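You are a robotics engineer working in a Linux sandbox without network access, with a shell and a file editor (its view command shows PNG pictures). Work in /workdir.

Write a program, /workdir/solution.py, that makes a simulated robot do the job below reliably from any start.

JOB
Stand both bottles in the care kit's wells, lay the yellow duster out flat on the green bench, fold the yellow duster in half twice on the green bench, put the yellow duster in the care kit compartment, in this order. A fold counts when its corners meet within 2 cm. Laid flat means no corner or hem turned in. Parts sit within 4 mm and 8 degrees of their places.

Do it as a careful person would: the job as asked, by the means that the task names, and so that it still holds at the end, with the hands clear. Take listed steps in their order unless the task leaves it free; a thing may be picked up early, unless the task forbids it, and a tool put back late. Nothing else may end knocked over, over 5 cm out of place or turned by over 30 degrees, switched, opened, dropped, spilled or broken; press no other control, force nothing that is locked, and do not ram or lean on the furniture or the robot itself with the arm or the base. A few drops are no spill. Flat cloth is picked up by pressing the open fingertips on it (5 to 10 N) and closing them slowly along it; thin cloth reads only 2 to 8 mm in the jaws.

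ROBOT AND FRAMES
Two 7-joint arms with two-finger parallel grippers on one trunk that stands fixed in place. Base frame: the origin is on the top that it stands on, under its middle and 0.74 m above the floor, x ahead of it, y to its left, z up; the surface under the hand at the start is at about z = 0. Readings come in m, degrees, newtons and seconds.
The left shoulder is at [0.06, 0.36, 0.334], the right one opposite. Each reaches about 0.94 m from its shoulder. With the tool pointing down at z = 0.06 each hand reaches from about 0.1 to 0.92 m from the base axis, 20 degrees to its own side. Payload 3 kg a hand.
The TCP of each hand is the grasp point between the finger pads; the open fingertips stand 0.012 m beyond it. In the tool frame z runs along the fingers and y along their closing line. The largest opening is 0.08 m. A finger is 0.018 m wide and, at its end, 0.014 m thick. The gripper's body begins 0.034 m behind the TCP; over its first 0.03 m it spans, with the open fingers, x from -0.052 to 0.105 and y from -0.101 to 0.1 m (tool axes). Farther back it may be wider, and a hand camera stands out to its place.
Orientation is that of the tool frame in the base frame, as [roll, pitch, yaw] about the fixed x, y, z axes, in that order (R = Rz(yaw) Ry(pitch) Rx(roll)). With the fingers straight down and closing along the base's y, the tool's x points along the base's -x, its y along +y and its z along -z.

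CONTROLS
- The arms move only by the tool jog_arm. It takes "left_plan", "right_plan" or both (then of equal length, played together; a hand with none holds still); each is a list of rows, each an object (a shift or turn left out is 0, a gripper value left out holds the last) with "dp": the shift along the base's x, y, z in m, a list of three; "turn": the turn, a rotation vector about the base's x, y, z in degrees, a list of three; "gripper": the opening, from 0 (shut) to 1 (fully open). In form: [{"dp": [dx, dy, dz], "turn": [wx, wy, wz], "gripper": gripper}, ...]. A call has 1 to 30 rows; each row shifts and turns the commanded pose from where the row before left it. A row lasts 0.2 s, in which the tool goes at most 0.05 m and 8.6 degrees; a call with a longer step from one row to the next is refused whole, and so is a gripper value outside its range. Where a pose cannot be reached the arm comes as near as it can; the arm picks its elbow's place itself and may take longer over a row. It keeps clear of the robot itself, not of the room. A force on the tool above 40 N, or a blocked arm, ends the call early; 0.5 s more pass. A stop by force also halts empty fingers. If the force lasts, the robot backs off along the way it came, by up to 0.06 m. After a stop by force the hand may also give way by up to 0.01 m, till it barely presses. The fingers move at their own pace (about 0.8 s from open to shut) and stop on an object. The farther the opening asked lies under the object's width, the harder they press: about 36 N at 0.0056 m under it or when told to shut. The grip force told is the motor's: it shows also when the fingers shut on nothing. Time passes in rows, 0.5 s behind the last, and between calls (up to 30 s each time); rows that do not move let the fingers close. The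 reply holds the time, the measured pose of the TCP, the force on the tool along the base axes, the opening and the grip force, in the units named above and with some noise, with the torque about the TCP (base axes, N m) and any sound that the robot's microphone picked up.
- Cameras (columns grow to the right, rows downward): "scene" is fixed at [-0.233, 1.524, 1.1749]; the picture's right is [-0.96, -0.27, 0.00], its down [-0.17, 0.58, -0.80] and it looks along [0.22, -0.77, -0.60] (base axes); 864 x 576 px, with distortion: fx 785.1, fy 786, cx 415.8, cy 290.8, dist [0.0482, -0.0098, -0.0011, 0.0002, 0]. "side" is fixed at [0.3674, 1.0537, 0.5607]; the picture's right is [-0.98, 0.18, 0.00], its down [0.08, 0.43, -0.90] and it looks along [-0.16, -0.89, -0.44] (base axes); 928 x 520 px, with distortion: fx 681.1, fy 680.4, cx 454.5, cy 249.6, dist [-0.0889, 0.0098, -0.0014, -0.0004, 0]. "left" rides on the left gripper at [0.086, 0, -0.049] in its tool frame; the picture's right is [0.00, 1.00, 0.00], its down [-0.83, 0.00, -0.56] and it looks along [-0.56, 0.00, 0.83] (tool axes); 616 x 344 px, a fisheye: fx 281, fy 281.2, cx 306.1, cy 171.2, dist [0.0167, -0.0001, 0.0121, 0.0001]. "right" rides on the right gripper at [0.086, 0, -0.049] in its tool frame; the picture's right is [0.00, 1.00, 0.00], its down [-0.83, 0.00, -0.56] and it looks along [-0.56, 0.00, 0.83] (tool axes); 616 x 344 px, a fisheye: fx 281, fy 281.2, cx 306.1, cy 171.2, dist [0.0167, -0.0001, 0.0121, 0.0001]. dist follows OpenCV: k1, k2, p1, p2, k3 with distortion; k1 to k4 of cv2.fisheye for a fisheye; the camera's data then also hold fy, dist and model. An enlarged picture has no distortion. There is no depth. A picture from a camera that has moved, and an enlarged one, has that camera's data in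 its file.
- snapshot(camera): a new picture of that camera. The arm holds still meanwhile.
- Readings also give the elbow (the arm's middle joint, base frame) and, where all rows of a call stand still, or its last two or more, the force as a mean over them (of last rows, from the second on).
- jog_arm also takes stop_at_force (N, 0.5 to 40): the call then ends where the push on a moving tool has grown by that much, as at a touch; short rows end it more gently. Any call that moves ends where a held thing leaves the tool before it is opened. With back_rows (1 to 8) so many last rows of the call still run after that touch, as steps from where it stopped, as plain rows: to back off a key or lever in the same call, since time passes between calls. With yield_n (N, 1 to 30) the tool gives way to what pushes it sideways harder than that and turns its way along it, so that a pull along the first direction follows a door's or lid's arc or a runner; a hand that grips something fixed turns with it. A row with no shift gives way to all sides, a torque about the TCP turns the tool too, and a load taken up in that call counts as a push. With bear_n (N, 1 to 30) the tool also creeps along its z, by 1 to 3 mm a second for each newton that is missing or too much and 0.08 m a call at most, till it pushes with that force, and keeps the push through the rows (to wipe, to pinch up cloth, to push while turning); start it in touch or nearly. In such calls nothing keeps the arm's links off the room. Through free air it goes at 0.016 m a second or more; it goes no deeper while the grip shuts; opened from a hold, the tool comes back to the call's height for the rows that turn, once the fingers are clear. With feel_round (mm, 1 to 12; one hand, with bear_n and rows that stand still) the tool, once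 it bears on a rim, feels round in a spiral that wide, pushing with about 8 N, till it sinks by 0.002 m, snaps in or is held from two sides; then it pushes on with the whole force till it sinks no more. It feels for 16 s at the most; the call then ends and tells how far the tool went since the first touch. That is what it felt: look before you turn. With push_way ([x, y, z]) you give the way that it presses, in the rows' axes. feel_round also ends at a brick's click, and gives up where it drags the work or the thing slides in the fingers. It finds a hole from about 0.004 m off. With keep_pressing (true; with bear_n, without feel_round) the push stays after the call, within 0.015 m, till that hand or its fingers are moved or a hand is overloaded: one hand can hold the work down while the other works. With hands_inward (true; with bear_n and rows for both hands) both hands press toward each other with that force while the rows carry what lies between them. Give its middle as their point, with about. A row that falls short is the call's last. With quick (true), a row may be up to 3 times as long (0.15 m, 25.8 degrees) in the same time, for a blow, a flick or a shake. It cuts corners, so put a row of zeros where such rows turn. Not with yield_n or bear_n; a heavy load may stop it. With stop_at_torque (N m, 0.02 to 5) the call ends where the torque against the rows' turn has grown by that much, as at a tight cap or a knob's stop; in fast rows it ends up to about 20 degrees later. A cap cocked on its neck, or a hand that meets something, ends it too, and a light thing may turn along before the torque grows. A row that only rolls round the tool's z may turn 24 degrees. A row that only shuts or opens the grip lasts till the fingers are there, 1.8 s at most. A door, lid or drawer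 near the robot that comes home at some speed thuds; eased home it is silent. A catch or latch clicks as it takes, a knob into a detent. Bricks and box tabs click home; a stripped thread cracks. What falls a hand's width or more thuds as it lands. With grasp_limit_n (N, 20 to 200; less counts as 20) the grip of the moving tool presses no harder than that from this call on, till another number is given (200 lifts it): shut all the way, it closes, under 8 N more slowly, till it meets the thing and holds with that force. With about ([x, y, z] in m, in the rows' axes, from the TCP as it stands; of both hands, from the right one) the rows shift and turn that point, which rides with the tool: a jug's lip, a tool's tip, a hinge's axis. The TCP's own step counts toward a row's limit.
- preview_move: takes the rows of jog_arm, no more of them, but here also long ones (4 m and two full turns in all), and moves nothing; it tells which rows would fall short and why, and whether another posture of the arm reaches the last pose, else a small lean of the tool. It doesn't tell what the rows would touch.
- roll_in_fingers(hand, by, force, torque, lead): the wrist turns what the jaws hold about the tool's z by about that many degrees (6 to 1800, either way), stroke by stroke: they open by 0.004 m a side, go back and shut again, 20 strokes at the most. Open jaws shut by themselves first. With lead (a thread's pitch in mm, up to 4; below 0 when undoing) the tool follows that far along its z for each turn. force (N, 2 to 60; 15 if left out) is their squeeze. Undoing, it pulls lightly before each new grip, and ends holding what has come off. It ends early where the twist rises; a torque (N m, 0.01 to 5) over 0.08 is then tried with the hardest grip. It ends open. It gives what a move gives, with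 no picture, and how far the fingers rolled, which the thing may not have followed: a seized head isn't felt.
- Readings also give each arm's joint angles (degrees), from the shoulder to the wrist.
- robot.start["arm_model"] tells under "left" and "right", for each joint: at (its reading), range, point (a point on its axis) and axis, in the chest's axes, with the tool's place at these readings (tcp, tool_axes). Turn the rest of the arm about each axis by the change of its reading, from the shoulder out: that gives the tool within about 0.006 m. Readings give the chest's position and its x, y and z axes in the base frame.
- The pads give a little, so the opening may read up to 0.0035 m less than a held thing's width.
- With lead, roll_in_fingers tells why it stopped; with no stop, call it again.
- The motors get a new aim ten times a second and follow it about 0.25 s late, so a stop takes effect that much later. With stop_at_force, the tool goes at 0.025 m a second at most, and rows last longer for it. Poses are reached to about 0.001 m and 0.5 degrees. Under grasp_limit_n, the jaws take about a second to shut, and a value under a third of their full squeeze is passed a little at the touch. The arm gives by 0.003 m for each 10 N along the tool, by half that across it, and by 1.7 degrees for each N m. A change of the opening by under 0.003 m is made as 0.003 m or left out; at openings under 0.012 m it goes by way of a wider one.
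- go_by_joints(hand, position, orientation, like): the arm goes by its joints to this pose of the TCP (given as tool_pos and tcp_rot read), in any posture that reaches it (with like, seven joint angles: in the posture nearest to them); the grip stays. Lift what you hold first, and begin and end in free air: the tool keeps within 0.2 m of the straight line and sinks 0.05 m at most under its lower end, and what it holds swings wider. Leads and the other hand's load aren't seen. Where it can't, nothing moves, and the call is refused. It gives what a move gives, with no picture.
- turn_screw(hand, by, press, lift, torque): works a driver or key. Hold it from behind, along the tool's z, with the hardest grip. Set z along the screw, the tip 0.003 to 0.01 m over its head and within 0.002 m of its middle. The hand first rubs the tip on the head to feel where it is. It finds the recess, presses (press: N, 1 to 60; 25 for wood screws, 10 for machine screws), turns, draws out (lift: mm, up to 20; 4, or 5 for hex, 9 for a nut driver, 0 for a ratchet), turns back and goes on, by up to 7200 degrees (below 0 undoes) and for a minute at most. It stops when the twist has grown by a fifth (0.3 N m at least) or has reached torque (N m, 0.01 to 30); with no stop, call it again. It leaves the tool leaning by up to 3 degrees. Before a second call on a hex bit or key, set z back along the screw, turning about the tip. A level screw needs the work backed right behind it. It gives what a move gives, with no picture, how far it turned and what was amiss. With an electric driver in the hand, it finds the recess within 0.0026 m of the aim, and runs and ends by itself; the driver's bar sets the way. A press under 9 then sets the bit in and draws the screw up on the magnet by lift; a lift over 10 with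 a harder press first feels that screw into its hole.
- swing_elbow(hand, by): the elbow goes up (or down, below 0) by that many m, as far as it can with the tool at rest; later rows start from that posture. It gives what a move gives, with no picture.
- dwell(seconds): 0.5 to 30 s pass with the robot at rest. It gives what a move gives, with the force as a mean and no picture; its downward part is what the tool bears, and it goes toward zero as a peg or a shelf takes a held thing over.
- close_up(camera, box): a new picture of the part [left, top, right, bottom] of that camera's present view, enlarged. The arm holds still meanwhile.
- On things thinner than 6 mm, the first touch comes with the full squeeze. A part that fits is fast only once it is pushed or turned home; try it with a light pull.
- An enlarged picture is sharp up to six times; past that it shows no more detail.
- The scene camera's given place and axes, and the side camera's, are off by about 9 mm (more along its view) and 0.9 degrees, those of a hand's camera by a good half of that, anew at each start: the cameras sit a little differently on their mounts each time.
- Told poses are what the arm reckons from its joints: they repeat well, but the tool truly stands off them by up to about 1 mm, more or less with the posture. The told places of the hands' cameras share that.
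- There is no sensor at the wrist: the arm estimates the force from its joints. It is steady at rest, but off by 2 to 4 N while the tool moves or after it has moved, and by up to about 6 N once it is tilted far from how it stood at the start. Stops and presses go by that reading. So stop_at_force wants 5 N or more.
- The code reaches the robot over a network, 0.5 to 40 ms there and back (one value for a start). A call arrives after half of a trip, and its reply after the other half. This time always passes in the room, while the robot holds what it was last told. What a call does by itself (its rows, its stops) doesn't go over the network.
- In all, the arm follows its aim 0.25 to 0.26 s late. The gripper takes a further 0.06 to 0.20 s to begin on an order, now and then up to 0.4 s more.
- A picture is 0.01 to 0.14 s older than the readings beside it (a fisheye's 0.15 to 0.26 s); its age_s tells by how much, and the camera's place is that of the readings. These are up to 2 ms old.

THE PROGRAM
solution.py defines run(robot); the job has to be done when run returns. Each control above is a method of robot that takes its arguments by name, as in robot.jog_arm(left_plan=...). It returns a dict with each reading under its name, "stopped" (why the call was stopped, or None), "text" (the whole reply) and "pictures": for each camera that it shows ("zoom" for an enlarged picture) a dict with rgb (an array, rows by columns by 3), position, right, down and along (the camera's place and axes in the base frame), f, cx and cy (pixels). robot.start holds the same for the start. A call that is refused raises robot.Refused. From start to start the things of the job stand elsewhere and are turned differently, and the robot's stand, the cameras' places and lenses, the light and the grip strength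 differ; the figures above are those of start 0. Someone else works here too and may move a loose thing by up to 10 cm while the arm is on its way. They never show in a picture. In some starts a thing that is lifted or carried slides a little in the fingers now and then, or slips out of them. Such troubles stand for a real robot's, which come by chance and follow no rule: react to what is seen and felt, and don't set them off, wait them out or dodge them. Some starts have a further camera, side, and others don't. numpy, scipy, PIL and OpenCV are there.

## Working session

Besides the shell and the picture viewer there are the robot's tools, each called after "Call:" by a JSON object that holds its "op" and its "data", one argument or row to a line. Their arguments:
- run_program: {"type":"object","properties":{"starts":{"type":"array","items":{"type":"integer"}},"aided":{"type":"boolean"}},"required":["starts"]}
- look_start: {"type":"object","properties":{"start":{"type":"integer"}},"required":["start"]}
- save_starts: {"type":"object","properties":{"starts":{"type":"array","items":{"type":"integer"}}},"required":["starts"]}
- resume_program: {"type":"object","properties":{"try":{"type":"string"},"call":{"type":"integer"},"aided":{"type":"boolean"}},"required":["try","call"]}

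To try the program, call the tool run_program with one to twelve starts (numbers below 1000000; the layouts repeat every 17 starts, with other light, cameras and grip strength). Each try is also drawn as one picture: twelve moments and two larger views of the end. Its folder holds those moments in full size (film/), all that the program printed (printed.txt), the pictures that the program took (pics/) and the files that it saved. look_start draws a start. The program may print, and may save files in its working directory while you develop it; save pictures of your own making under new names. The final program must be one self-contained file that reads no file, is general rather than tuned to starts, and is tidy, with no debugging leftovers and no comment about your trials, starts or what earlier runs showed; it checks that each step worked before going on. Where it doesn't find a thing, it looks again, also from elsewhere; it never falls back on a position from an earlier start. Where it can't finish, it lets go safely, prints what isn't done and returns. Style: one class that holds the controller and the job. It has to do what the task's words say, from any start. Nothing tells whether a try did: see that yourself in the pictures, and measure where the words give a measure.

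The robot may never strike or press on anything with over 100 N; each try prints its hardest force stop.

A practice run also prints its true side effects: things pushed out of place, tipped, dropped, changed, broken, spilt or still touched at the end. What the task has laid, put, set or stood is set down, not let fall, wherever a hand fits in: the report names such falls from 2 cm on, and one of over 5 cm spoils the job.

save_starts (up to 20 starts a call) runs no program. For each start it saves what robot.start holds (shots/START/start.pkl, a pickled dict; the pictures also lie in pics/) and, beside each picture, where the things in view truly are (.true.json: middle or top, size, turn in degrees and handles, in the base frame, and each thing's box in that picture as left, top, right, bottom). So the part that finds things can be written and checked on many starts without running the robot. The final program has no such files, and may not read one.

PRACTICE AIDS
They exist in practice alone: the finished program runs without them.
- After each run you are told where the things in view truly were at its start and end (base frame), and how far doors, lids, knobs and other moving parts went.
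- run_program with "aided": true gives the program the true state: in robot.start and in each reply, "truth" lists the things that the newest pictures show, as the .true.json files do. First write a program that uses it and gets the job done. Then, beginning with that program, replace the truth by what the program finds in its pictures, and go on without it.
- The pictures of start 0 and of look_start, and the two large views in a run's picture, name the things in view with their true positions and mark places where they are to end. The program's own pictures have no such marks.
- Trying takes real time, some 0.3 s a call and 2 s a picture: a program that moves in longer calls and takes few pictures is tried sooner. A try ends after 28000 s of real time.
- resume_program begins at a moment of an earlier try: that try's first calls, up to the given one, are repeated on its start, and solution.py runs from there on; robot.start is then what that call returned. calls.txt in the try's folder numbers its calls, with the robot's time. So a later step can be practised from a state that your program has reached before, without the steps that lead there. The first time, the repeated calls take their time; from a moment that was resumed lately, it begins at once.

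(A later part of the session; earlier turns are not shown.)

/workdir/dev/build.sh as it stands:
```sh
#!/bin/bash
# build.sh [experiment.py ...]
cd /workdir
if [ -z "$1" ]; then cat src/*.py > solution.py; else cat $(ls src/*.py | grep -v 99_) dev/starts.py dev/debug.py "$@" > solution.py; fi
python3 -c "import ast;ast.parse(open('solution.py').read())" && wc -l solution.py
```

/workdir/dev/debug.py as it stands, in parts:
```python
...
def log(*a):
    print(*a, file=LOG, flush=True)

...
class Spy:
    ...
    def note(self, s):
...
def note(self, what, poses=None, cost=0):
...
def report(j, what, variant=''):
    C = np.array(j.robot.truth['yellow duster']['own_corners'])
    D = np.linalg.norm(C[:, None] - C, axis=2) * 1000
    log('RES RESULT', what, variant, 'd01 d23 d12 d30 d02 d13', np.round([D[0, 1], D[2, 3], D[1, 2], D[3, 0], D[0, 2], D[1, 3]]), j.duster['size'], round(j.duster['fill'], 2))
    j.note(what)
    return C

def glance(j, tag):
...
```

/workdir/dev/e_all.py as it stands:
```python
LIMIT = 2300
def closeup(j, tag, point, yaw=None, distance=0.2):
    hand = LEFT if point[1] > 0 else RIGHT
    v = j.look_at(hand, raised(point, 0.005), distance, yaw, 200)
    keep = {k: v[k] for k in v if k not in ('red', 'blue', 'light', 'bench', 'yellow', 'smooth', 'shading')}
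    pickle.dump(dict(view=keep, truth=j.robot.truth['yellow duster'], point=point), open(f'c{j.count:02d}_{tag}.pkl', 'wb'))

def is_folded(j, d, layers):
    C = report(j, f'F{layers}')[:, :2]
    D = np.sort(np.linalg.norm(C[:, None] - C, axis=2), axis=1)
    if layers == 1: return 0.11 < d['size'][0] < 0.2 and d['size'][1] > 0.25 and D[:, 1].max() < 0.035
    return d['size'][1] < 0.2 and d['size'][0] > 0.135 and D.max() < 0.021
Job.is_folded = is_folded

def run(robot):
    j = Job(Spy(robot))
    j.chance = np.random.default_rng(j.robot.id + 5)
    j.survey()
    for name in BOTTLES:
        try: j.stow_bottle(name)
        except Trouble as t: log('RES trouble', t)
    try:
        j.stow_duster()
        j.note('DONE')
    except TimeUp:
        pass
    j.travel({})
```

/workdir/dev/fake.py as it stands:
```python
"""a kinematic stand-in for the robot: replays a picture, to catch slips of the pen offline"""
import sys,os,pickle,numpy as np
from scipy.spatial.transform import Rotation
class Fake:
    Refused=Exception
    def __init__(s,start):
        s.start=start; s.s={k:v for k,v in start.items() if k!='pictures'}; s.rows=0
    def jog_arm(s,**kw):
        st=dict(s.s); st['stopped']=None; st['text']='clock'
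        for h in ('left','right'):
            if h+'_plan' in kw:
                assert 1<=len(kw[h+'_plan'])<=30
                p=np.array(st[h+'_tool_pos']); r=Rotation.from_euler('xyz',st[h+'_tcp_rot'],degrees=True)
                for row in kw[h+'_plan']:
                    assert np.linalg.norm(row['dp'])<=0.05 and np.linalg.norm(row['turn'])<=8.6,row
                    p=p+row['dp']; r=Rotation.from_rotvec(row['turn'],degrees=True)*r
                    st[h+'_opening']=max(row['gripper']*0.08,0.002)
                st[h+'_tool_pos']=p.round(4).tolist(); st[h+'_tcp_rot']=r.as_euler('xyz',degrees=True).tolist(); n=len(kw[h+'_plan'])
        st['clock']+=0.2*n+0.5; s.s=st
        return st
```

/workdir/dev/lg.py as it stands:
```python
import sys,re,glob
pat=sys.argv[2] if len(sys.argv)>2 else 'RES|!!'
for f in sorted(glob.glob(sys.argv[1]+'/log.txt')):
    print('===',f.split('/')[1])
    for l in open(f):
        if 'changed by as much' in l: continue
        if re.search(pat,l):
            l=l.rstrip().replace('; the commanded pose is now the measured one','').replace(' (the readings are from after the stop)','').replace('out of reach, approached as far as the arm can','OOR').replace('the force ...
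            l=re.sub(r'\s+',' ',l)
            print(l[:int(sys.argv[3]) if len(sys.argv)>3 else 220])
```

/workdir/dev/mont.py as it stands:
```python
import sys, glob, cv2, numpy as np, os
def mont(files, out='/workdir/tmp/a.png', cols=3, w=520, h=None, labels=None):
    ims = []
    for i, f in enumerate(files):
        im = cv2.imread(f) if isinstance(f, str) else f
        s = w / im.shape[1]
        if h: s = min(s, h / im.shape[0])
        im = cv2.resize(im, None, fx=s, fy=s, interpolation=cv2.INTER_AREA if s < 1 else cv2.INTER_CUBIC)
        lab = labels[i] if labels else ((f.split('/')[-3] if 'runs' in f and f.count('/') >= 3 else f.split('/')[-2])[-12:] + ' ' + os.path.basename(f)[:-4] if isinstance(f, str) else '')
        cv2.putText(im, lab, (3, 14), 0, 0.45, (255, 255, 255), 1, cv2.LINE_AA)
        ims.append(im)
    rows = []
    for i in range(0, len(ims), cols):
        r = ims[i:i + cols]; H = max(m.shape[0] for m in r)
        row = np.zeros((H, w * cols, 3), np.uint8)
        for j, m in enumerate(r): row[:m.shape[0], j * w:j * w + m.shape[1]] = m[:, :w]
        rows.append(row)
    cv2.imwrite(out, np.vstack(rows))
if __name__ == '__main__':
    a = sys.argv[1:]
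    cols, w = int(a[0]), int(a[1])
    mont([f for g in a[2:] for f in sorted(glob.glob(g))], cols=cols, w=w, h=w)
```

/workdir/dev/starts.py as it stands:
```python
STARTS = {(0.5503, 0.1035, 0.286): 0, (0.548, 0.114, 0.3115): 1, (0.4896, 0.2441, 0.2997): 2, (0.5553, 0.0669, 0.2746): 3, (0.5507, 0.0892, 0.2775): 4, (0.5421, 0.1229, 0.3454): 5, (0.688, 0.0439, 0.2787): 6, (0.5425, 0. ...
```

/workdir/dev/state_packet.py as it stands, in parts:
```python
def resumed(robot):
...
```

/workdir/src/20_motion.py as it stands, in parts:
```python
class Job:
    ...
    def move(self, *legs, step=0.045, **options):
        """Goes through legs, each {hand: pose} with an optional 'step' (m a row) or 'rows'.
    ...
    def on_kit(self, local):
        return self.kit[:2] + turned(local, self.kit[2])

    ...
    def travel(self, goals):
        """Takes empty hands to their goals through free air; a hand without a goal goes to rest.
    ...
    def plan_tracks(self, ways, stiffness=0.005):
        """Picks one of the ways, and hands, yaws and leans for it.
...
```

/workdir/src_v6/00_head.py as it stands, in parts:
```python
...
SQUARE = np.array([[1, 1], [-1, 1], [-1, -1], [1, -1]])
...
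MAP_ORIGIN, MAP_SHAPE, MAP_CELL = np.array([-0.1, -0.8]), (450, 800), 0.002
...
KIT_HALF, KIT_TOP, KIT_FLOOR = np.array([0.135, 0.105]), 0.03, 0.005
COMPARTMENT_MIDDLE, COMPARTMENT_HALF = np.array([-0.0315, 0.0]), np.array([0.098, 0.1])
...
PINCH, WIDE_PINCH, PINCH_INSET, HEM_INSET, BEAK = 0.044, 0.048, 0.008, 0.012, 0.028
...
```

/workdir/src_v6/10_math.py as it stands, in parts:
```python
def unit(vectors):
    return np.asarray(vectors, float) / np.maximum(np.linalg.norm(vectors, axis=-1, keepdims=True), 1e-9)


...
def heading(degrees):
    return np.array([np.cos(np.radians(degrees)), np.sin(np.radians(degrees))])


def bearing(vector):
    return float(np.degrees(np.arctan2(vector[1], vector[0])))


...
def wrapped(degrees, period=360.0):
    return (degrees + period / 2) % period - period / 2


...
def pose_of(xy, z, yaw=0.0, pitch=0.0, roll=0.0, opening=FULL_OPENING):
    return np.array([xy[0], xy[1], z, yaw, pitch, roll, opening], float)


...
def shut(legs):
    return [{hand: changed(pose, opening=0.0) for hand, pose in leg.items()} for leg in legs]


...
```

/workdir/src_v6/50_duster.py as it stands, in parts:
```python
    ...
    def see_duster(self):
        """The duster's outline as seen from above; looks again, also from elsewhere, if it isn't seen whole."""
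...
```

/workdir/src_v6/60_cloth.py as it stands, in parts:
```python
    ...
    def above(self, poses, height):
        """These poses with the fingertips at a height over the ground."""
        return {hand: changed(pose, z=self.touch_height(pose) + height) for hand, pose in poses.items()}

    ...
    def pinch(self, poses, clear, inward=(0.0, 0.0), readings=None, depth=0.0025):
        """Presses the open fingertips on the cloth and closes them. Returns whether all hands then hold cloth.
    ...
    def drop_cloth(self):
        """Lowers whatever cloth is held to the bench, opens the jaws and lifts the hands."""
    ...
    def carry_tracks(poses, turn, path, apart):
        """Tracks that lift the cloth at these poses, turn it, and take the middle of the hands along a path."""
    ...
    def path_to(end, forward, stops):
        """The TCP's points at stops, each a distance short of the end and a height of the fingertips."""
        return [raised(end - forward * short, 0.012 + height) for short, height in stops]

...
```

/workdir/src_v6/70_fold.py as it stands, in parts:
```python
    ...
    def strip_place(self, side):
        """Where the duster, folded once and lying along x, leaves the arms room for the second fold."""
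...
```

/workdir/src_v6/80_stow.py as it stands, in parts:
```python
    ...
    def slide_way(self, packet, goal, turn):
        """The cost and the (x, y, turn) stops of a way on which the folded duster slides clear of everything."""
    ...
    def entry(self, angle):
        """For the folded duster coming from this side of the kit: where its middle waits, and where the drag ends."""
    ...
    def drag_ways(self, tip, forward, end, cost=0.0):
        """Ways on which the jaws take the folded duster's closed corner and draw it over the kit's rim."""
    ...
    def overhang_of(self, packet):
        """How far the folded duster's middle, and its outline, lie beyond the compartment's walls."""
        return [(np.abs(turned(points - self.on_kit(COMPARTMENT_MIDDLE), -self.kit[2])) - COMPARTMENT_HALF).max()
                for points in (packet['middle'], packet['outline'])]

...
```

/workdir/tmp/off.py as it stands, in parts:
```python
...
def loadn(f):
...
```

```bash
cd /workdir; head -60 runs/068_start0/log.txt | cut -c1-260; cat tmp/off.py; python3 dev/lg.py 'runs/068_start8' 'RES' 240 | tail -22
```

```text
   truth [[0.287, 0.256, 0.001], [0.364, 0.195, 0.001], [0.307, 0.247, 0.004], [0.271, 0.355, 0.001]] open 0.15 top 0.067 sides [0.098 0.077 0.114 0.1  ]
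  #1 jog_arm rt=3 t=2.2 | l8 [0.4198, 0.3302, 0.4006] F=[1.6, -1.9, -1.8] o=0.0799 g=0.1 | r8 [0.4196, -0.3301, 0.4003] F=[1.4, 0.5, -0.1] o=0.0799 g=0.0
  #2 close_up rt=6 t=None
  #3 close_up rt=7 t=None
  #4 jog_arm rt=11 t=4.8 | l10 [0.4504, 0.2208, 0.3302] F=[-1.4, 1.1, 0.2] o=0.0799 g=0.1 | r10 [0.4493, -0.2208, 0.33] F=[-0.3, 1.0, -2.5] o=0.0799 g=0.1
  #5 close_up rt=13 t=None
  #6 close_up rt=15 t=None
  #7 jog_arm rt=19 t=8.3 | l14 [0.4009, 0.3612, 0.3] F=[0.7, -1.1, 0.7] o=0.0799 g=0.0 | r14 [0.4005, -0.3611, 0.3002] F=[0.8, 0.5, -0.9] o=0.0799 g=0.1
  #8 close_up rt=21 t=None
  #9 close_up rt=23 t=None
  #10 jog_arm rt=25 t=10.1 | l6 [0.4399, 0.2001, 0.3598] F=[0.1, 0.1, -1.4] o=0.0799 g=0.0 | r6 [0.4402, -0.2007, 0.3599] F=[0.5, 2.2, -0.5] o=0.0799 g=0.1
  #11 close_up rt=26 t=None
  #12 close_up rt=29 t=None
   kit score 0.12279319018125534 [ 0.364 -0.444  9.   ] [(array([ 0.362, -0.443,  7.8  ]), np.float32(0.3329337))]
  #13 go_by_joints rt=58 t=18.3
   swing left [ 0.5   0.37  0.3   0.   10.    0.    0.08] [ -1.198 -10.62   -0.    133.723  -0.228  66.907  -1.088] [-1.0, -10.5, -0.3, 133.7, -0.4, 66.8, -1.1] [ 0.001  0.    -0.001 -0.009  0.    -0.099  0.   ] None
  #14 go_by_joints rt=61 t=21.3
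   swing right [  0.635  -0.327   0.24   50.    -30.      0.      0.08 ] [  0.945   6.051   0.    130.565  46.639  31.301 -87.079] [6.4, 6.1, -5.5, 130.5, 47.4, 31.7, -87.4] [-0.     0.    -0.001 -0.073 -0.    -0.091  0.   ] None
  #15 go_by_joints rt=62 t=22.4
   swing right [  0.635  -0.327   0.137  50.    -30.      0.      0.08 ] [   2.91    18.792    0.     128.559   63.756   24.1   -104.592] [2.0, 18.7, 1.0, 128.7, 63.9, 23.7, -104.9] [-0.    -0.     0.     0.046 -0.1    0.181  0.   ] None
  #16 close_up rt=63 t=None
  #17 jog_arm rt=65 t=23.8 | r4 [0.6426, -0.3169, 0.0935] F=[-0.1, -1.5, -3.1] o=0.0599 g=0.1
  #18 jog_arm rt=68 t=25.6 | r3 [0.6426, -0.3169, 0.0935] F=[-0.1, -1.4, -3.0] o=0.0192 g=36.5
  #19 jog_arm rt=73 t=30.5 | r22 [0.4902, -0.4495, 0.132] F=[1.6, 0.2, -0.9] o=0.0192 g=35.8
RES MOVED yellow oil bottle [0.651, -0.308, 0.049] [0.498, -0.44, 0.088] 0
  #20 close_up rt=76 t=None
   kit score 0.023077048339535316 [ 0.364 -0.444  7.8  ] [(array([ 0.361, -0.443,  7.5  ]), np.float32(0.42799172)), (array([ 0.361, -0.443,  7.64 ]), np.float32(0.496894))]
RES kit [ 0.361 -0.443  7.64 ]
  #21 jog_arm rt=79 t=31.8 | r2 [0.4669, -0.4769, 0.1318] F=[1.8, 0.2, -1.9] o=0.0192 g=35.7
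RES MOVED yellow oil bottle [0.498, -0.44, 0.088] [0.475, -0.467, 0.087] 0
  #22 jog_arm rt=80 t=33.0 | r7 [0.4675, -0.4763, 0.1235] F=[1.3, 0.9, -2.4] o=0.0192 g=35.9
  !! stopped in row 4 (right hand): the force on the tool changed by as much as was asked; the commanded pose now lies on the row's line, as far along as the tool got [] q=[-1.0, -10.7, -0.2, 133.9, -0.3, 66.8, -1.0] [-12.4, 3.8, -7.4, 151.2, 66.7, 31.3, -130.
RES MOVED yellow oil bottle [0.475, -0.467, 0.087] [0.475, -0.467, 0.079] 0
RES first yellow oil bottle 0.024499999999999994 [  0.467  -0.478   0.132  50.    -30.      0.      0.   ]
  #23 jog_arm rt=102 t=50.2 | r2 [0.4684, -0.4773, 0.1226] F=[0.2, 2.5, 7.5] o=0.0192 g=36.0
  !! None ['the right tool went since the first touch: [0.0009, -0.0004, -0.0007]'] q=[-1.0, -10.7, -0.2, 133.9, -0.3, 66.8, -1.0] [-12.6, 4.2, -7.4, 150.8, 66.7, 31.8, -130.3]
RES felt yellow oil bottle 0.023599999999999996 [0.001 0.   ]
  #24 jog_arm rt=105 t=51.8 | r4 [0.4518, -0.4963, 0.1631] F=[2.9, 1.5, -1.8] o=0.0403 g=0.0
  #25 close_up rt=106 t=None
RES check yellow oil bottle [0.031 0.03 ]
  #26 go_by_joints rt=109 t=54.8
   swing right [ 0.5   -0.446  0.298 45.    26.     0.     0.08 ] [ -3.334  -4.807  -0.    128.145 -19.766  75.491 -40.135] [-9.2, -5.0, 5.8, 128.3, -19.3, 75.1, -40.7] [ 0.     0.     0.001  0.2   -0.2   -0.    -0.04 ] None
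  #27 jog_arm rt=111 t=56.0 | r1 [0.5002, -0.4458, 0.2984] F=[2.3, 0.8, -0.4] o=0.0799 g=0.1
  #28 close_up rt=113 t=None
  #29 go_by_joints rt=116 t=58.2
   swing right [ 0.477 -0.467  0.144 40.     0.     0.     0.08 ] [-14.36    0.742  -0.    150.694   0.005  28.563 -54.356] [-13.5, 0.7, -0.9, 150.8, 0.3, 28.4, -54.8] [-0.001 -0.001 -0.     0.2   -0.1    0.     0.   ] None
  #30 close_up rt=117 t=None
  #31 jog_arm rt=118 t=59.4 | r1 [0.4973, -0.4525, 0.1436] F=[0.4, 0.2, -0.7] o=0.0799 g=0.0
  #32 close_up rt=120 t=None
  #33 jog_arm rt=121 t=60.8 | r4 [0.4907, -0.4579, 0.0938] F=[1.6, -0.4, -0.8] o=0.0599 g=0.2
  #34 jog_arm rt=123 t=62.3 | r3 [0.4907, -0.4579, 0.0936] F=[1.6, -0.4, -1.4] o=0.0 g=25.8
RES MOVED yellow oil bottle [0.476, -0.467, 0.079] [0.333, -0.451, 0.02] 90
  #35 jog_arm rt=126 t=64.2 | r4 [0.4905, -0.4572, 0.1441] F=[1.8, 0.0, -0.9] o=0.0596 g=0.1
RES MOVED yellow oil bottle [0.333, -0.451, 0.02] [0.262, -0.419, 0.02] 90
  #36 go_by_joints rt=128 t=66.4
   swing right [ 0.529 -0.422  0.298 45.    26.     0.     0.08 ] [ -0.422  -0.076  -0.    122.391 -18.666  77.262 -38.104] [-5.6, -0.1, 5.1, 122.4, -18.4, 77.1, -38.3] [ 0.     0.001  0.    -0.023 -0.3   -0.093 -0.02 ] None
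  #37 jog_arm rt=129 t=67.5 | r1 [0.529, -0.4213, 0.2975] F=[2.0, 0.1, -1.0] o=0.0795 g=0.1
  #38 close_up rt=131 t=None
  #39 go_by_joints rt=133 t=68.9
   swing right [ 0.52  -0.415  0.298 60.    26.     0.     0.08 ] [  1.472  -4.521  -0.    128.405 -23.162  71.873 -48.155] [-4.6, -4.4, 5.9, 128.2, -22.6, 71.9, -48.5] [ 0.    -0.     0.    -0.146  0.    -0.186  0.   ] None
import sys,os,pickle,glob,time,numpy as np,cv2
os.chdir('/workdir/tmp'); sys.path[:0]=['/workdir','/workdir/dev']
import solution; from solution import *
from fake import Fake
from mont import mont
def loadn(f):
    d=pickle.load(open(f,'rb')); sid=int(f.split('start')[1].split('/')[0])
    st=pickle.load(open(f'/workdir/shots/{sid if sid<20 else 0}/start.pkl','rb'))
    j=Job(Spy(Fake(st))); j.trailing=None
    j.kit,j.bottles,j.walls,j.room,j.camera_error,j.bench_colour=d['kit'],d['bottles'],d['walls'],d['room'].astype(np.float32),d['err'],d['bench']
    j.robot.truth['yellow duster']=d['truth']
    v=d['view']; j.add_colours(v); v['smooth'][v['hidden'],3]=0
    m=j.cloth_mask(v,0.001); o=max(cv2.findContours(m,cv2.RETR_EXTERNAL,cv2.CHAIN_APPROX_NONE)[0],key=len); o=MAP_ORIGIN+0.001*o[:,0,::-1]
    j.duster=j.described(v,o)
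    j.aim={h:j.resting(h) for h in HANDS}
    for h in HANDS:
        j.robot.r.s[h+'_tool_pos']=j.aim[h][:3].tolist(); j.robot.r.s[h+'_tcp_rot']=rotation_of(j.aim[h]).as_euler('xyz',degrees=True).tolist()
    j.raise_elbows=lambda:None; j.duster_place=j.duster['middle']
    return j,j.duster,d
RES pinch 0 {'left': (0.0023, 42.4, ([ 0.5 , 0.019, 0.068, 20. , 0.044])), 'right': (0.0023, 41.9, ([ 0.222, 0.018, 0.068, 20. , 0.044]))}
RES stretch 0.278 0.282 [-1.9, 0.7, -0.6] [3.4, 1.4, 1.2]
RES RESULT F1 d01 d23 d12 d30 d02 d13 [312. 315. 3. 8. 314. 313.] [0.163 0.323] 0.95
RES note 20 F1 0 0.557 0.5 call 402 rt 2358
RES note 21 fold2 8.0 0.557 0.5 call 402 rt 2358
RES pinch 0 {'left': (0.0052, 9.0, ([ 0.531, 0.083, -89.423, -18. , 0.048])), 'right': (0.0034, 42.3, ([ 0.533, -0.033, 90.462, -18. , 0.048]))}
RES RESULT F2 d01 d23 d12 d30 d02 d13 [70. 49. 22. 8. 50. 70.] [0.159 0.163] 0.96
RES note 22 F2 0 0.277 0.26 call 421 rt 2461
RES wipe 1.0 [ 0.359 -0.023] [-1. -0.009]
RES wipe 1.2 [0.361 0.071] [-1. -0.009]
RES RESULT F2 d01 d23 d12 d30 d02 d13 [ 9. 12. 12. 7. 11. 12.] [0.164 0.167] 0.95
RES note 23 F2 0 0.29 0.27 call 439 rt 2542
RES wipe 0.8 [ 0.29 -0.006] [-0.713 -0.702]
RES RESULT F2 d01 d23 d12 d30 d02 d13 [ 8. 13. 9. 7. 12. 7.] [0.163 0.166] 0.95
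RES note 24 F2 0 0.286 0.27 call 448 rt 2581
RES overhang 0.271 0.379
RES entry -90 26.5 10.5 [('right', [[-60.0, 10.0, 0.0], [-60.0, 20.0, 0.0], [-60.0, 45.0, 0.0]], ([ 0.35 , -0.589]))]
RES note 25 slide 5 0.286 0.27 call 451 rt 2589
RES trouble the folded duster cannot be slid to the kit
RES refused it found no way there; nothing moved right [ 0.347 -0.424 0.348 0. 26. 0. 0.08 ] [ -9.552 -28.958 -0. 142.568 -4.173 92.07 -8.755] [-1.6, -10.6, 0.4, 133.6, -0.2, 67.1, -1.0]
RES refused it found no way there; nothing moved right [ 0.347 -0.424 0.348 0. 26. 0. 0.08 ] [ -9.552 -28.958 -0. 142.568 -4.173 92.07 -8.755] [-1.6, -13.8, 0.3, 127.8, -0.2, 75.9, -1.1]
RES refused it found no way there; nothing moved right [ 0.347 -0.424 0.348 0. 26. 0. 0.08 ] [ -9.552 -28.958 -0. 142.568 -4.173 92.07 -8.755] [-1.5, -15.1, 0.3, 120.3, -0.2, 84.8, -1.1]
```

```bash
cd /workdir; dev/build.sh dev/e_all.py; cd tmp; cat > tr3.py <<'E'
from off import *
j,d,D=loadn('/workdir/runs/068_start8/n24.pkl')
print(j.kit,j.walls,j.bottles,d['middle'])
closed=unit(np.array([1.,1.]))
for angle, farther in itertools.product(range(90, 271, 15), (0.0, 0.1)):
    forward, (waiting, end) = -heading(angle + j.kit[2]), j.entry(angle)
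    waiting = waiting - farther * forward
    turn=wrapped(bearing(forward) - bearing(closed))
    cost, stops = j.slide_way(d, waiting, turn)
    c2=j.plan_tracks(j.drag_ways(waiting + 0.113 * forward, forward, end, 0),0.02)[0] if cost<40 else -1
    print(angle,farther,waiting,round(turn),round(cost,1),round(c2,1))
im=np.clip(j.room*2000,0,255).astype(np.uint8); im=cv2.cvtColor(im,cv2.COLOR_GRAY2BGR)
px=lambda p:np.rint((np.asarray(p)-MAP_ORIGIN)/MAP_CELL)[...,::-1].astype(np.int32)
cv2.polylines(im,[px(j.on_kit(SQUARE*KIT_HALF))],True,(0,0,255),2); cv2.polylines(im,[px(d['frame'])],True,(0,255,255),2)
for p,_ in j.bottles.values(): cv2.circle(im,px(p).tolist(),8,(255,0,0),2)
cv2.imwrite('a.png',im)
E
python3 tr3.py; cat kits.py | head -30
```

```text
1857 solution.py
[ 0.306 -0.422 30.1  ] (np.float64(0.732), np.float64(-0.68)) {'yellow oil bottle': (array([ 0.417, -0.414]), 0.005), 'white polish bottle': (array([ 0.369, -0.331]), 0.005)} [ 0.281 -0.008]
90 0.0 [ 0.143 -0.228] -105 2.0 87.2
90 0.1 [ 0.093 -0.141] -105 1.8 79.2
105 0.0 [ 0.088 -0.264] -90 3.7 115.2
105 0.1 [ 0.017 -0.193] -90 3.8 177.6
120 0.0 [ 0.036 -0.309] -75 4.2 170.7
120 0.1 [-0.051 -0.259] -75 5.4 227.2
135 0.0 [-0.009 -0.368] -60 5.5 208.9
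135 0.1 [-0.105 -0.342] -60 6.2 221.4
150 0.0 [ 0.014 -0.441] -45 5.7 120.5
150 0.1 [-0.086 -0.442] -45 7.1 211.2
165 0.0 [ 0.035 -0.505] -30 7.1 79.8
165 0.1 [-0.062 -0.531] -30 7.3 135.1
180 0.0 [ 0.067 -0.561] -15 8.7 51.1
180 0.1 [-0.02  -0.611] -15 8.9 80.2
195 0.0 [ 0.1   -0.617] 0 8.8 38.3
195 0.1 [ 0.029 -0.687] 0 10.5 49.3
210 0.0 [ 0.144 -0.666] 15 8.9 21.5
210 0.1 [ 0.094 -0.753] 15 10.5 122.9
225 0.0 [ 0.197 -0.723] 30 10.0 52.4
225 0.1 [ 0.171 -0.819] 30 10.6 210.5
240 0.0 [ 0.27  -0.713] 45 10.1 20.8
240 0.1 [ 0.27  -0.813] 45 10.6 175.3
255 0.0 [ 0.335 -0.69 ] 60 9.0 21.8
255 0.1 [ 0.361 -0.787] 60 10.2 123.3
270 0.0 [ 0.394 -0.66 ] 75 9.0 16.1
270 0.1 [ 0.444 -0.747] 75 9.6 87.9
import json,glob,numpy as np,cv2,sys
sys.path.insert(0,'/workdir')
exec(open('/workdir/src/00_head.py').read()+open('/workdir/src/10_math.py').read())
import pickle
K={}
for s in range(17):
    T={}
    for f in glob.glob(f'/workdir/shots/{s}/pics/*.true.json'):
        d=json.load(open(f)); d=d if isinstance(d,list) else d.get('things',d)
        for t in d: T[t['name']]=t
    k=T['wooden care kit']; c=T['care kit compartment']
    if s==0: print(k,c)
    cc=np.array(c.get('top',c.get('centre')))[:2]; yaw=k.get('turn',k.get('yaw'))
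    K[s]=(*k['centre'][:2],yaw)
    print(s,np.round(k['centre'][:2],3),yaw,'comp',cc.round(3),'dL',round(np.linalg.norm(cc-[0.06,0.36]),3),'dR',round(np.linalg.norm(cc-[0.06,-0.36]),3),'bearing from L',round(bearing(cc-[0.06,0.36])))
pickle.dump(K,open('/workdir/tmp/kits.pkl','wb'))
for pitch in (0,10,20,30,45,60):
  for z in (0.02,0.05,0.15):
    r=np.arange(0.5,1.1,0.005); P=np.array([pose_of((0.06+x,0.36),z,0,-pitch) for x in r]); P2=changed(P,pitch=pitch)
    print(pitch,z,[round(r[arm_balls('left',p)[1]<0.69].max(),3) for p in (P,P2)],end=' | ')
  print()
```

View /workdir/tmp/a.png

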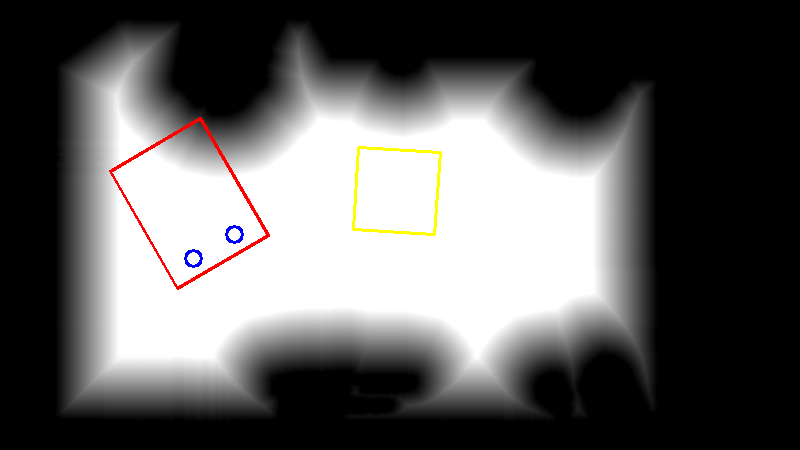

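```bash
cd /workdir; cat dev/e_study_put.py; cat dev/e_put.py; cat tmp/tr2.py; for r in runs/05[3-9]_* runs/06[0-4]_*; do echo "== $r"; grep -h "RESULT\|variant" $r/log.txt 2>/dev/null | cut -c1-150 | head -8; done | head -90
```

```text
def variant():
    import os, re
    return int(re.search(r'(\d+)_start', os.getcwd()).group(1)) if re.search(r'(\d+)_start', os.getcwd()) else 0

def side(j, tag, save=True, hand=RIGHT):
    j.peeks = getattr(j, 'peeks', 0) + 1
    j.move({h: j.aim[h] for h in HANDS}, {'rows': 1})
    p = j.measured(hand); q = p[:3].copy(); q[2] = q[2] / 2 if q[2] > 0.05 else 0.01
    v = j.picture(hand, q, 330)
    if save: cv2.imwrite(f'g{j.peeks:03d}_{tag}.jpg', v['rgb'][..., ::-1])
    C = np.array(j.robot.truth['yellow duster']['own_corners'])
    D = np.linalg.norm(C[:, None] - C, axis=2).max()
    log('RES side', tag, np.round((C - [p[0], p[1], 0]) * 1000).astype(int).tolist(), round(D * 1000), p[:3], [j.state[h + '_opening'] for h in HANDS], round(time.time() - j.robot.t0))

def watch(j, tag, target, yaw):
    j.peeks = getattr(j, 'peeks', 0) + 1
    v = j.look_at(LEFT, raised(target, 0.02), 0.36, yaw, 240, clear=False)
    cv2.imwrite(f'g{j.peeks:03d}_{tag}.jpg', v['rgb'][..., ::-1])
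    C = np.array(j.robot.truth['yellow duster']['own_corners'])
    log('RES watch', tag, C.tolist(), round(np.linalg.norm(C[:, None] - C, axis=2).max() * 1000), j.state['right_opening'], round(time.time() - j.robot.t0))

def run(robot):
    j = resumed(robot); j.peeking = False
    V = [dict(slide=False, w=0.05, o=0.008, up=0.052), dict(slide=True, w=0.05, o=0.008, up=0.066)][(variant() - 44) % 2]
    log('RES variant', V)
    d = j.see_duster()
    if not V['slide']:
        for rows in ([dict(dp=[0, 0, -0.1]), dict(dp=[0.0, 0.9, 0]), dict(dp=[0, -0.9, 0.1])], [dict(dp=[0, 0, -0.01])]):
            t = time.time(); r = robot.preview_move(right_plan=rows, left_plan=[{}] * len(rows))
            log('RES preview', round(time.time() - t, 1), {k: v for k, v in r.items() if k != 'pictures'})
    inset, w, o = 0.025, 0.074, 0.0075
    f = d['frame']; x = f[:, 0].mean(); y0, y1 = np.sort(f[:, 1])[:2].mean(), np.sort(f[:, 1])[2:].mean(); L = d['size'][1]
    poses = {LEFT: pose_of((x, y1 - 0.016), 0.014, -90, -18, 0, w), RIGHT: pose_of((x, y0 + inset), 0.014, 90, -18, 0, w)}
    j.hover(j.above(poses, 0.05))
    pressed = j.press(poses, 0.016, 0.003)
    j.move({h: changed(p, opening=o) for h, p in pressed.items()}, {'rows': 4})
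    Lh = (L - w) / 2 + 0.016
    F = np.array([1.0, 0])
    def at(dx, z, tip=27):
        return {h: tipped(changed(p, xy=p[:2] + [dx, 0], z=z, opening=o), F, tip) for h, p in poses.items()}
    j.move(at(0, 0.04, 5), at(-0.005, 0.09, 15), at(-0.03, Lh + 0.02, 27), {**at(-0.15, Lh + 0.02, 27), 'step': 0.02}, at(-0.15, Lh + 0.008, 27), step=0.012)
    j.move(at(-0.005, Lh - 0.024), at(0.025, Lh - 0.048), at(0.065, 0.048, 27), {**at(0.078, 0.038, 27), 'step': 0.01}, step=0.014)
    ends = {h: j.aim[h] for h in HANDS}
    j.move({h: changed(p, opening=0.024) for h, p in ends.items()}, {'rows': 2},
           {**{h: changed(p, xy=p[:2] + F * 0.045, z=p[2], opening=0.024) for h, p in ends.items()}, 'step': 0.01})
    j.move({h: tipped(changed(j.aim[h], z=0.12), F, -10) for h in HANDS})
    j.duster_place = np.array([x + 0.04, (y0 + y1) / 2])
    d = j.see_duster()
    report(j, 'F2')
    C = j.on_kit(COMPARTMENT_MIDDLE); angle = j.kit[2] + 90; f = heading(angle)
    def front(d, toward):
        edge = max((d['frame'] + np.roll(d['frame'], 1, axis=0)) / 2, key=lambda point: point @ toward)
        return edge, unit(edge - d['middle']), 2 * np.linalg.norm(edge - d['middle'])
    edge, ahead, length = front(d, F)
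    j.travel({LEFT: j.resting(LEFT)})
    if V['slide']:
        p = pose_of(d['middle'], 0.014, bearing(ahead), opening=0.06); turn = wrapped(angle - bearing(ahead))
        j.hover(j.above({RIGHT: p}, 0.05))
        p = j.press({RIGHT: p}, 0.025, 0.001)[RIGHT]
        q = changed(p, xy=C - f * (0.105 + 0.025 + length / 2), yaw=p[3] + turn)
        j.move({RIGHT: q}, step=0.02)
        log('RES slid', j.state['right_wrist_force'], j.state['stopped'])
        j.move({RIGHT: changed(q, z=0.1)})
        j.duster_place = q[:2]; d = j.see_duster(); report(j, 'slid'); log('RES off', d['middle'] - q[:2])
        edge, ahead, length = front(d, f)
    w, o = V['w'], V['o']
    p = pose_of(edge - ahead * (0.008 + w / 2), 0.014, bearing(ahead) + 90, opening=w); turn = wrapped(angle - bearing(ahead))
    j.hover(j.above({RIGHT: p}, 0.05))
    p = j.press({RIGHT: p}, 0.025, 0.003)[RIGHT]; j.pinch_width[RIGHT] = w
    j.move({RIGHT: changed(p, opening=o)}, {'rows': 4}, {RIGHT: changed(p, z=0.028, opening=o)})
    p = j.aim[RIGHT]
    if not V['slide']:
        c = p[:2] - 0.04 * ahead
        j.move(*({RIGHT: changed(p, xy=c + turned(p[:2] - c, turn * s) + [0, -0.08 * s], yaw=p[3] + turn * s)} for s in (0.25, 0.5, 0.75, 1)), step=0.015)
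    q = changed(p, yaw=p[3] + turn)
    at = lambda s, z: {RIGHT: changed(q, xy=C + f * s, z=z)}
    j.move(at(-0.15, 0.028), at(-0.13, V['up']), step=0.02)
    watch(j, 'entry', C - f * 0.15, -80)
    j.move(at(-0.06, V['up']), step=0.012)
    watch(j, 'rim', C - f * 0.12, -80)
    j.move(at(0.0, 0.045), at(0.03, 0.034), step=0.012)
    side(j, 'in')
    pressed = j.press({RIGHT: j.aim[RIGHT]}, 0.015, 0.002)[RIGHT]
    j.move(*({RIGHT: changed(pressed, xy=pressed[:2] + f * 0.044 * s / 2, opening=o + 0.038 * s)} for s in (1 / 3, 2 / 3, 1)), {'rows': 2})
    side(j, 'open')
    j.move({RIGHT: changed(j.aim[RIGHT], z=0.12)})
    v = j.look_at(RIGHT, raised(C, 0.01), 0.4, 0, 260)
    j.duster = dict(d, view=v, middle=C)
    report(j, 'PUT')
Job.glance = lambda j, tag: side(j, tag, hands=[h for h in HANDS if not j.rests(h)][-1:], save=tag != 'slid', width=330)

def run(robot):
    j = resumed(robot); j.V = dict(angles=range(60, 301, 15))
    d = j.see_duster(); C = report(j, 'before')
    O = C[:, :2].mean(axis=0)
    j.put_away(d, unit(d['middle'] - O))
    d = j.see_duster(); report(j, 'PUT')
    j.settle(d)
    d = j.see_duster(); report(j, 'SET')
import glob,re,numpy as np
rows=[]
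for f in glob.glob('runs/012_start*/log.txt'):
    L=open(f).read().split('\n')
    for i,l in enumerate(L):
        if l.startswith('TRIAL'):
            P=eval(l[6:].replace('np.float64','').replace('np.str_',''))
            if not P['held']: continue
            k=i
            while 'RES note' not in L[k]: k-=1
            seg=L[k:i]; m=[n for n,x in enumerate(seg) if 'close_up' in x][-1]
            if 'truth' not in seg[m+1]: continue
            C=np.array(eval(re.search(r'(\[\[.*?\]\])',seg[m+1]).group(1)))
            tcp=np.array(eval(re.search(r'\| [lr]\d+ (\[.*?\])',[x for x in seg[:m] if 'jog_arm' in x][-1]).group(1)))
            n=np.argmin(np.linalg.norm(C[:,:2]-tcp[:2],axis=1)); u=np.array(P['u'])
            nxt=[x for x in L[i:i+8] if 'truth' in x]
            after=(np.array(eval(re.search(r'(\[\[.*?\]\])',nxt[0]).group(1)))[n,:2]-P['corner'])@-u*1000 if nxt else np.nan
            d=C[n,:2]-tcp[:2]
            rows.append((P['mode'],P['w'],P['b'],P['close'],P['rel'],round(-d@u*1000),round(abs(d@[-u[1],u[0]])*1000),round(C[n,2]*1000),P['o1'],P['g1'],round(after) if after==after else None))
for r in sorted(rows,key=lambda r:(r[4],r[0],r[2])): print(*r)
== runs/053_start13
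RES variant {'w': 0.048, 'inset': 0.008, 'roll': 0}
RES RESULT F2  d01 d23 d12 d30 d02 d13 [65. 66.  4.  6. 66. 65.] [0.159 0.163] 0.96
== runs/054_start13
RES variant {'w': 0.048, 'inset': 0.008, 'roll': 0}
RES RESULT F2  d01 d23 d12 d30 d02 d13 [ 9.  9.  5. 10.  8.  9.] [0.164 0.166] 0.95
== runs/055_start13
RES RESULT F1 [-0.019 -1.   ] d01 d23 d12 d30 d02 d13 [299. 309.  56.  55. 312. 306.] [0.161 0.319] 0.97
RES RESULT F2 [-1.     0.002] d01 d23 d12 d30 d02 d13 [301. 316.  55.  52. 315. 309.] [0.161 0.327] 0.91
RES RESULT PUT  d01 d23 d12 d30 d02 d13 [192. 162.  24.  68. 193. 168.] [0.157 0.197] 0.83
== runs/056_start13
RES RESULT F1 [0.019 1.   ] d01 d23 d12 d30 d02 d13 [315. 311.  12.  20. 318. 308.] [0.144 0.328] 0.96
RES RESULT F2 [-0.999  0.032] d01 d23 d12 d30 d02 d13 [168.  61.  18. 101. 157.  69.] [0.157 0.172] 0.9
== runs/057_start13
RES RESULT before  d01 d23 d12 d30 d02 d13 [ 9.  9.  5. 10.  8.  9.] [0.163 0.165] 0.95
RES RESULT PUT  d01 d23 d12 d30 d02 d13 [108.  31.  11.  86. 107.  31.] [0.166 0.203] 0.68
== runs/058_start13
RES RESULT before  d01 d23 d12 d30 d02 d13 [ 9.  9.  5. 10.  8.  9.] [0.164 0.165] 0.95
== runs/059_start13
RES RESULT before  d01 d23 d12 d30 d02 d13 [ 9.  9.  5. 10.  8.  9.] [0.164 0.165] 0.95
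RES RESULT PUT  d01 d23 d12 d30 d02 d13 [13.  7.  4. 10. 10. 10.] [0.164 0.17 ] 0.92
RES RESULT SET  d01 d23 d12 d30 d02 d13 [13.  7.  4. 11. 11.  9.] [0.165 0.169] 0.93
== runs/060_start13
RES RESULT beak  d01 d23 d12 d30 d02 d13 [317. 307. 313. 310. 445. 436.] [0.32 0.32] 0.97
RES RESULT beak  d01 d23 d12 d30 d02 d13 [280. 269.  65.  55. 317. 238.] [0.104 0.316] 0.62
== runs/061_start13
RES RESULT beak  d01 d23 d12 d30 d02 d13 [317. 307. 313. 310. 445. 436.] [0.319 0.322] 0.96
RES RESULT beak  d01 d23 d12 d30 d02 d13 [294. 287. 289. 277. 437. 373.] [0.309 0.319] 0.9
RES RESULT side  d01 d23 d12 d30 d02 d13 [252. 280. 269. 275. 415. 342.] [0.308 0.311] 0.79
RES RESULT side  d01 d23 d12 d30 d02 d13 [275. 283. 255. 257. 403. 353.] [0.285 0.313] 0.89
RES RESULT wide  d01 d23 d12 d30 d02 d13 [311. 263. 314. 287. 426. 403.] [0.315 0.315] 0.89
RES RESULT end  d01 d23 d12 d30 d02 d13 [278. 309. 303. 314. 420. 430.] [0.314 0.317] 0.91
== runs/062_start13
== runs/063_start13
RES RESULT F1  d01 d23 d12 d30 d02 d13 [318. 317.   4.   5. 320. 316.] [0.163 0.323] 0.96
RES RESULT F2  d01 d23 d12 d30 d02 d13 [51. 20.  5. 33. 52. 19.] [0.147 0.162] 0.96
== runs/064_start13
RES RESULT F2  d01 d23 d12 d30 d02 d13 [15. 16.  4.  7. 15. 17.] [0.163 0.164] 0.96
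RES RESULT F2  d01 d23 d12 d30 d02 d13 [16. 16.  4.  6. 15. 17.] [0.162 0.165] 0.95
RES RESULT F2  d01 d23 d12 d30 d02 d13 [16. 15.  2.  4. 15. 15.] [0.163 0.165] 0.93
RES RESULT F2  d01 d23 d12 d30 d02 d13 [16. 15.  3.  5. 15. 15.] [0.163 0.165] 0.95
```

```bash
cd /workdir; grep -h "MOVED wooden" runs/06[58]_start*/log.txt | cut -c1-120; cd tmp; cat > tr3.py <<'E'
from off import *
fs=[sorted(glob.glob(r+'/n*.pkl'))[-1] for r in sorted(glob.glob('/workdir/runs/068_start*')+glob.glob('/workdir/runs/065_start*')) if glob.glob(r+'/n*.pkl')]
seen=set()
for f in fs:
    j,d,D=loadn(f)
    key=tuple(np.round(j.kit[:2],2))
    if key in seen: continue
    seen.add(key)
    m=j.strip_place(0.31)-[0.08,0]
    d=dict(middle=m,frame=m+SQUARE*0.082)
    closed=unit(np.array([1.,1.]))
    out=[]
    for angle in range(60, 301, 15):
        forward, (waiting, end) = -heading(angle + j.kit[2]), j.entry(angle)
        turn=wrapped(bearing(forward) - bearing(closed))
        cost, stops = j.slide_way(d, waiting, turn)
        if cost<6:
            c2=j.plan_tracks(j.drag_ways(waiting + 0.113 * forward, forward, end, 0),0.02)[0]
            out.append((round(float(cost+c2),1),angle,round(float(cost),1)))
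    print(f.split('/')[-2],j.kit,sorted(out)[:4],flush=True)
E
python3 tr3.py
```

```text
RES MOVED wooden care kit [0.361, -0.444, 0.015] [0.334, -0.56, 0.015] 0
RES MOVED wooden care kit [0.435, -0.181, 0.015] [0.455, -0.126, 0.015] 0
RES MOVED wooden care kit [0.455, -0.126, 0.015] [0.458, -0.126, 0.015] 0
RES MOVED wooden care kit [0.457, -0.126, 0.015] [0.454, -0.123, 0.015] 0
RES MOVED wooden care kit [0.454, -0.123, 0.015] [0.451, -0.124, 0.015] 0
RES MOVED wooden care kit [0.45, -0.124, 0.015] [0.467, -0.123, 0.015] 0
RES MOVED wooden care kit [0.462, -0.121, 0.015] [0.476, -0.122, 0.015] 0
RES MOVED wooden care kit [0.475, -0.122, 0.015] [0.478, -0.127, 0.015] 0
RES MOVED wooden care kit [0.478, -0.127, 0.015] [0.484, -0.141, 0.015] 0
RES MOVED wooden care kit [0.484, -0.141, 0.015] [0.475, -0.14, 0.015] 0
RES MOVED wooden care kit [0.478, -0.138, 0.015] [0.485, -0.133, 0.015] 0
RES MOVED wooden care kit [0.485, -0.133, 0.015] [0.478, -0.137, 0.015] 0
RES MOVED wooden care kit [0.479, -0.136, 0.015] [0.476, -0.137, 0.015] 0
RES MOVED wooden care kit [0.476, -0.138, 0.015] [0.489, -0.131, 0.015] 0
RES MOVED wooden care kit [0.485, -0.132, 0.015] [0.501, -0.126, 0.015] 0
RES MOVED wooden care kit [0.504, -0.127, 0.015] [0.544, -0.141, 0.015] 0
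065_start0 [ 0.361 -0.443  8.025] [(4.3, 75, 0.5), (5.9, 90, 0.5), (6.0, 60, 0.5), (21.8, 105, 0.5)]
065_start1 [ 0.456 -0.476  3.083] [(4.3, 75, 0.9), (5.0, 60, 2.1), (5.5, 90, 0.9), (5.8, 105, 0.9)]
065_start12 [  0.292  -0.365 -87.991] [(6.1, 195, 0.3), (7.9, 105, 0.7), (8.0, 90, 0.8), (8.1, 120, 0.6)]
065_start15 [  0.439  -0.187 -98.91 ] [(1.2, 270, 0.6), (1.5, 225, 0.2), (2.1, 255, 0.5), (3.2, 180, 0.4)]
065_start2 [  0.326  -0.387 113.551] [(2.1, 270, 0.9), (2.1, 285, 0.7), (2.2, 255, 1.0), (2.8, 240, 1.6)]
065_start3 [ 0.281 -0.353 -6.536] [(16.2, 75, 0.3), (20.5, 60, 0.4), (22.0, 90, 0.3), (23.5, 105, 0.4)]
065_start4 [ 0.276 -0.434 83.557] [(8.3, 270, 1.2), (8.3, 285, 1.1), (8.5, 300, 0.9), (9.0, 255, 1.8)]
065_start5 [  0.27   -0.375 -98.33 ] [(8.4, 90, 0.9), (9.6, 105, 0.8), (11.3, 195, 0.3), (11.5, 75, 1.1)]
065_start7 [  0.307  -0.326 -64.973] [(7.8, 90, 0.6), (7.8, 105, 0.4), (8.0, 120, 0.3), (8.0, 135, 0.2)]
065_start8 [ 0.302 -0.424 29.625] [(17.9, 300, 4.8), (34.1, 60, 0.4), (44.3, 75, 0.5), (95.7, 90, 2.1)]
065_start9 [   0.296   -0.39  -106.105] [(5.0, 195, 0.3), (6.3, 210, 0.3), (7.8, 225, 0.4), (7.9, 150, 0.5)]
068_start1 [ 0.456 -0.474  2.7  ] [(3.8, 90, 0.9), (4.5, 75, 0.9), (5.1, 60, 2.3), (5.8, 105, 0.9)]
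068_start10 [  0.299  -0.426 -74.56 ] [(8.0, 90, 0.8), (8.8, 75, 0.9), (8.9, 105, 0.7), (9.1, 60, 1.1)]
068_start11 [  0.335  -0.439 149.58 ] [(2.7, 270, 1.0), (3.1, 285, 0.9), (3.7, 255, 2.6), (4.0, 240, 2.8)]
068_start14 [  0.315  -0.369 115.04 ] [(2.1, 285, 0.7), (2.3, 270, 0.8), (2.6, 300, 0.5), (3.2, 255, 1.0)]
068_start15 [  0.435  -0.182 -95.02 ] [(1.1, 270, 0.6), (1.6, 225, 0.2), (1.8, 255, 0.5), (2.9, 285, 2.2)]
068_start4 [ 0.274 -0.436 83.3  ] [(8.3, 270, 1.2), (8.3, 285, 1.1), (8.5, 300, 0.9), (9.0, 255, 1.8)]
068_start8 [ 0.305 -0.424 30.04 ] [(14.2, 300, 3.9), (31.2, 60, 0.4), (41.2, 75, 0.5), (90.1, 90, 2.1)]
```

```bash
cd /workdir; grep -l "MOVED wooden" runs/06[58]_start*/log.txt; grep -n -B14 -A3 -m1 "MOVED wooden care kit .0.435" runs/06[58]_start15/log.txt | cut -c1-250
```

```text
runs/065_start0/log.txt
runs/065_start15/log.txt
runs/065_start15/log.txt-8-  #7 jog_arm rt=13 t=8.0 | l14 [0.4007, 0.3599, 0.2998] F=[0.5, -3.5, 1.2] o=0.0799 g=0.1 | r14 [0.4005, -0.3602, 0.2993] F=[0.1, -0.4, 0.5] o=0.0799 g=0.0
runs/065_start15/log.txt-9-  #8 close_up rt=16 t=None
runs/065_start15/log.txt-10-  #9 close_up rt=17 t=None
runs/065_start15/log.txt-11-  #10 jog_arm rt=19 t=9.8 | l6 [0.4405, 0.1997, 0.36] F=[1.5, -1.6, 0.6] o=0.0799 g=0.0 | r6 [0.4404, -0.2007, 0.3592] F=[-1.6, -2.0, -0.2] o=0.0799 g=0.1
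runs/065_start15/log.txt-12-  #11 close_up rt=20 t=None
runs/065_start15/log.txt-13-  #12 close_up rt=21 t=None
runs/065_start15/log.txt-14-  #13 go_by_joints rt=39 t=15.8
runs/065_start15/log.txt-15-   swing left [ 0.5   0.37  0.3   0.   10.    0.    0.08] [ -1.226 -10.654  -0.    133.761  -0.233  66.893  -1.121] [1.8, -10.7, -2.9, 133.9, -0.8, 66.7, -0.5] [-0.   0.  -0.   0.2 -0.1  0.   0. ] None
runs/065_start15/log.txt-16-  #14 go_by_joints rt=41 t=17.3
runs/065_start15/log.txt-17-   swing right [ 0.297 -0.372  0.132  0.    40.     0.     0.08 ] [ -1.98   -4.275   0.    157.986  -1.388  66.282  -0.958] [-1.5, -4.4, -0.7, 158.2, -1.4, 66.2, -1.2] [-0.001 -0.     0.     0.091 -0.1   -0.25   0.   ] Non
runs/065_start15/log.txt-18-  #15 close_up rt=43 t=None
runs/065_start15/log.txt-19-  #16 jog_arm rt=44 t=18.7 | r4 [0.2635, -0.3718, 0.0946] F=[-1.7, -0.4, 0.4] o=0.0601 g=0.1
runs/065_start15/log.txt-20-  #17 jog_arm rt=46 t=20.4 | r3 [0.2636, -0.3718, 0.0945] F=[-1.7, -0.6, 0.4] o=0.0199 g=32.0
runs/065_start15/log.txt-21-  #18 jog_arm rt=52 t=24.9 | r20 [0.4285, -0.2752, 0.1321] F=[-1.3, -3.3, -0.9] o=0.0192 g=31.5
runs/065_start15/log.txt:22:RES MOVED wooden care kit [0.435, -0.181, 0.015] [0.455, -0.126, 0.015] 0
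runs/065_start15/log.txt-23-RES MOVED yellow oil bottle [0.265, -0.372, 0.049] [0.429, -0.275, 0.071] 1
runs/065_start15/log.txt-24-  #19 close_up rt=54 t=None
runs/065_start15/log.txt-25-kit [  0.439  -0.181 -95.97 ] 0.08972691 aside [0.051 0.   ]
```

```bash
cd /workdir; cat > dev/e_tmp.py <<'E'
def carry_in(self, packet, closed):
    tip = max(packet['frame'], key=lambda corner: corner @ closed)
    closed = unit(tip - packet['middle'])
    pose = pose_of(tip - BEAK * closed, 0.014, bearing(closed), opening=0.078)
    stops = [(0.255, 0.25), (0.255, 0.235), (0.185, 0.2), (0.125, 0.145), (0.075, 0.08), (0.035, 0.04), (0, 0.022)]
    ways = []
    for angle in range(0, 360, 15):
        forward, outward = -heading(angle + self.kit[2]), heading(angle)
        ahead = min(0.085, *((COMPARTMENT_HALF - 0.03) / np.maximum(np.abs(outward), 0.01)))
        path = self.path_to(self.on_kit(COMPARTMENT_MIDDLE - ahead * outward), forward, stops)
        turn = wrapped(bearing(forward) - bearing(closed))
        track, = self.carry_tracks([pose], turn, path, None)
        track[1:, 6] = 0.03
        if abs(wrapped(angle)) >= 45:
            ways.append((abs(wrapped(angle - 45, 90)) / 10 + abs(turn) / 120 + 8 * max(outward[0], 0), [track], [0]))
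    cost, index, legs = self.plan_tracks(ways, 0.02)
    log('RES carry', cost, 45 + 15 * index, ways[index][0], [l for l in legs])
    self.note('carry', legs[0], cost)
    if self.travel(self.above(legs[0], 0.045)) and self.pinch(legs[0], 0.012, depth=0.0):
        legs = shut(legs)
        self.move({**legs[1], 'step': 0.012}, legs[2], {**legs[3], 'step': 0.025}, step=0.02)
        self.peeking = True; self.glance('hang')
        self.move(*legs[4:6], {'rows': 3}, step=0.025); self.glance('over')
        self.move(*legs[6:9], quick=True, step=0.1)
        self.move(*legs[9:], step=0.015)
        self.duster_place = self.on_kit(COMPARTMENT_MIDDLE)
    self.drop_cloth()

def run(robot):
    j = resumed(robot)
    d = j.see_duster(); C = report(j, 'before')
    carry_in(j, d, unit(d['middle'] - C[:, :2].mean(axis=0)))
    d = j.see_duster(); report(j, 'PUT'); log('RES overhang', j.overhang_of(d))
E
dev/build.sh dev/state_packet.py dev/e_all.py dev/e_tmp.py
```

```text
1904 solution.py
```

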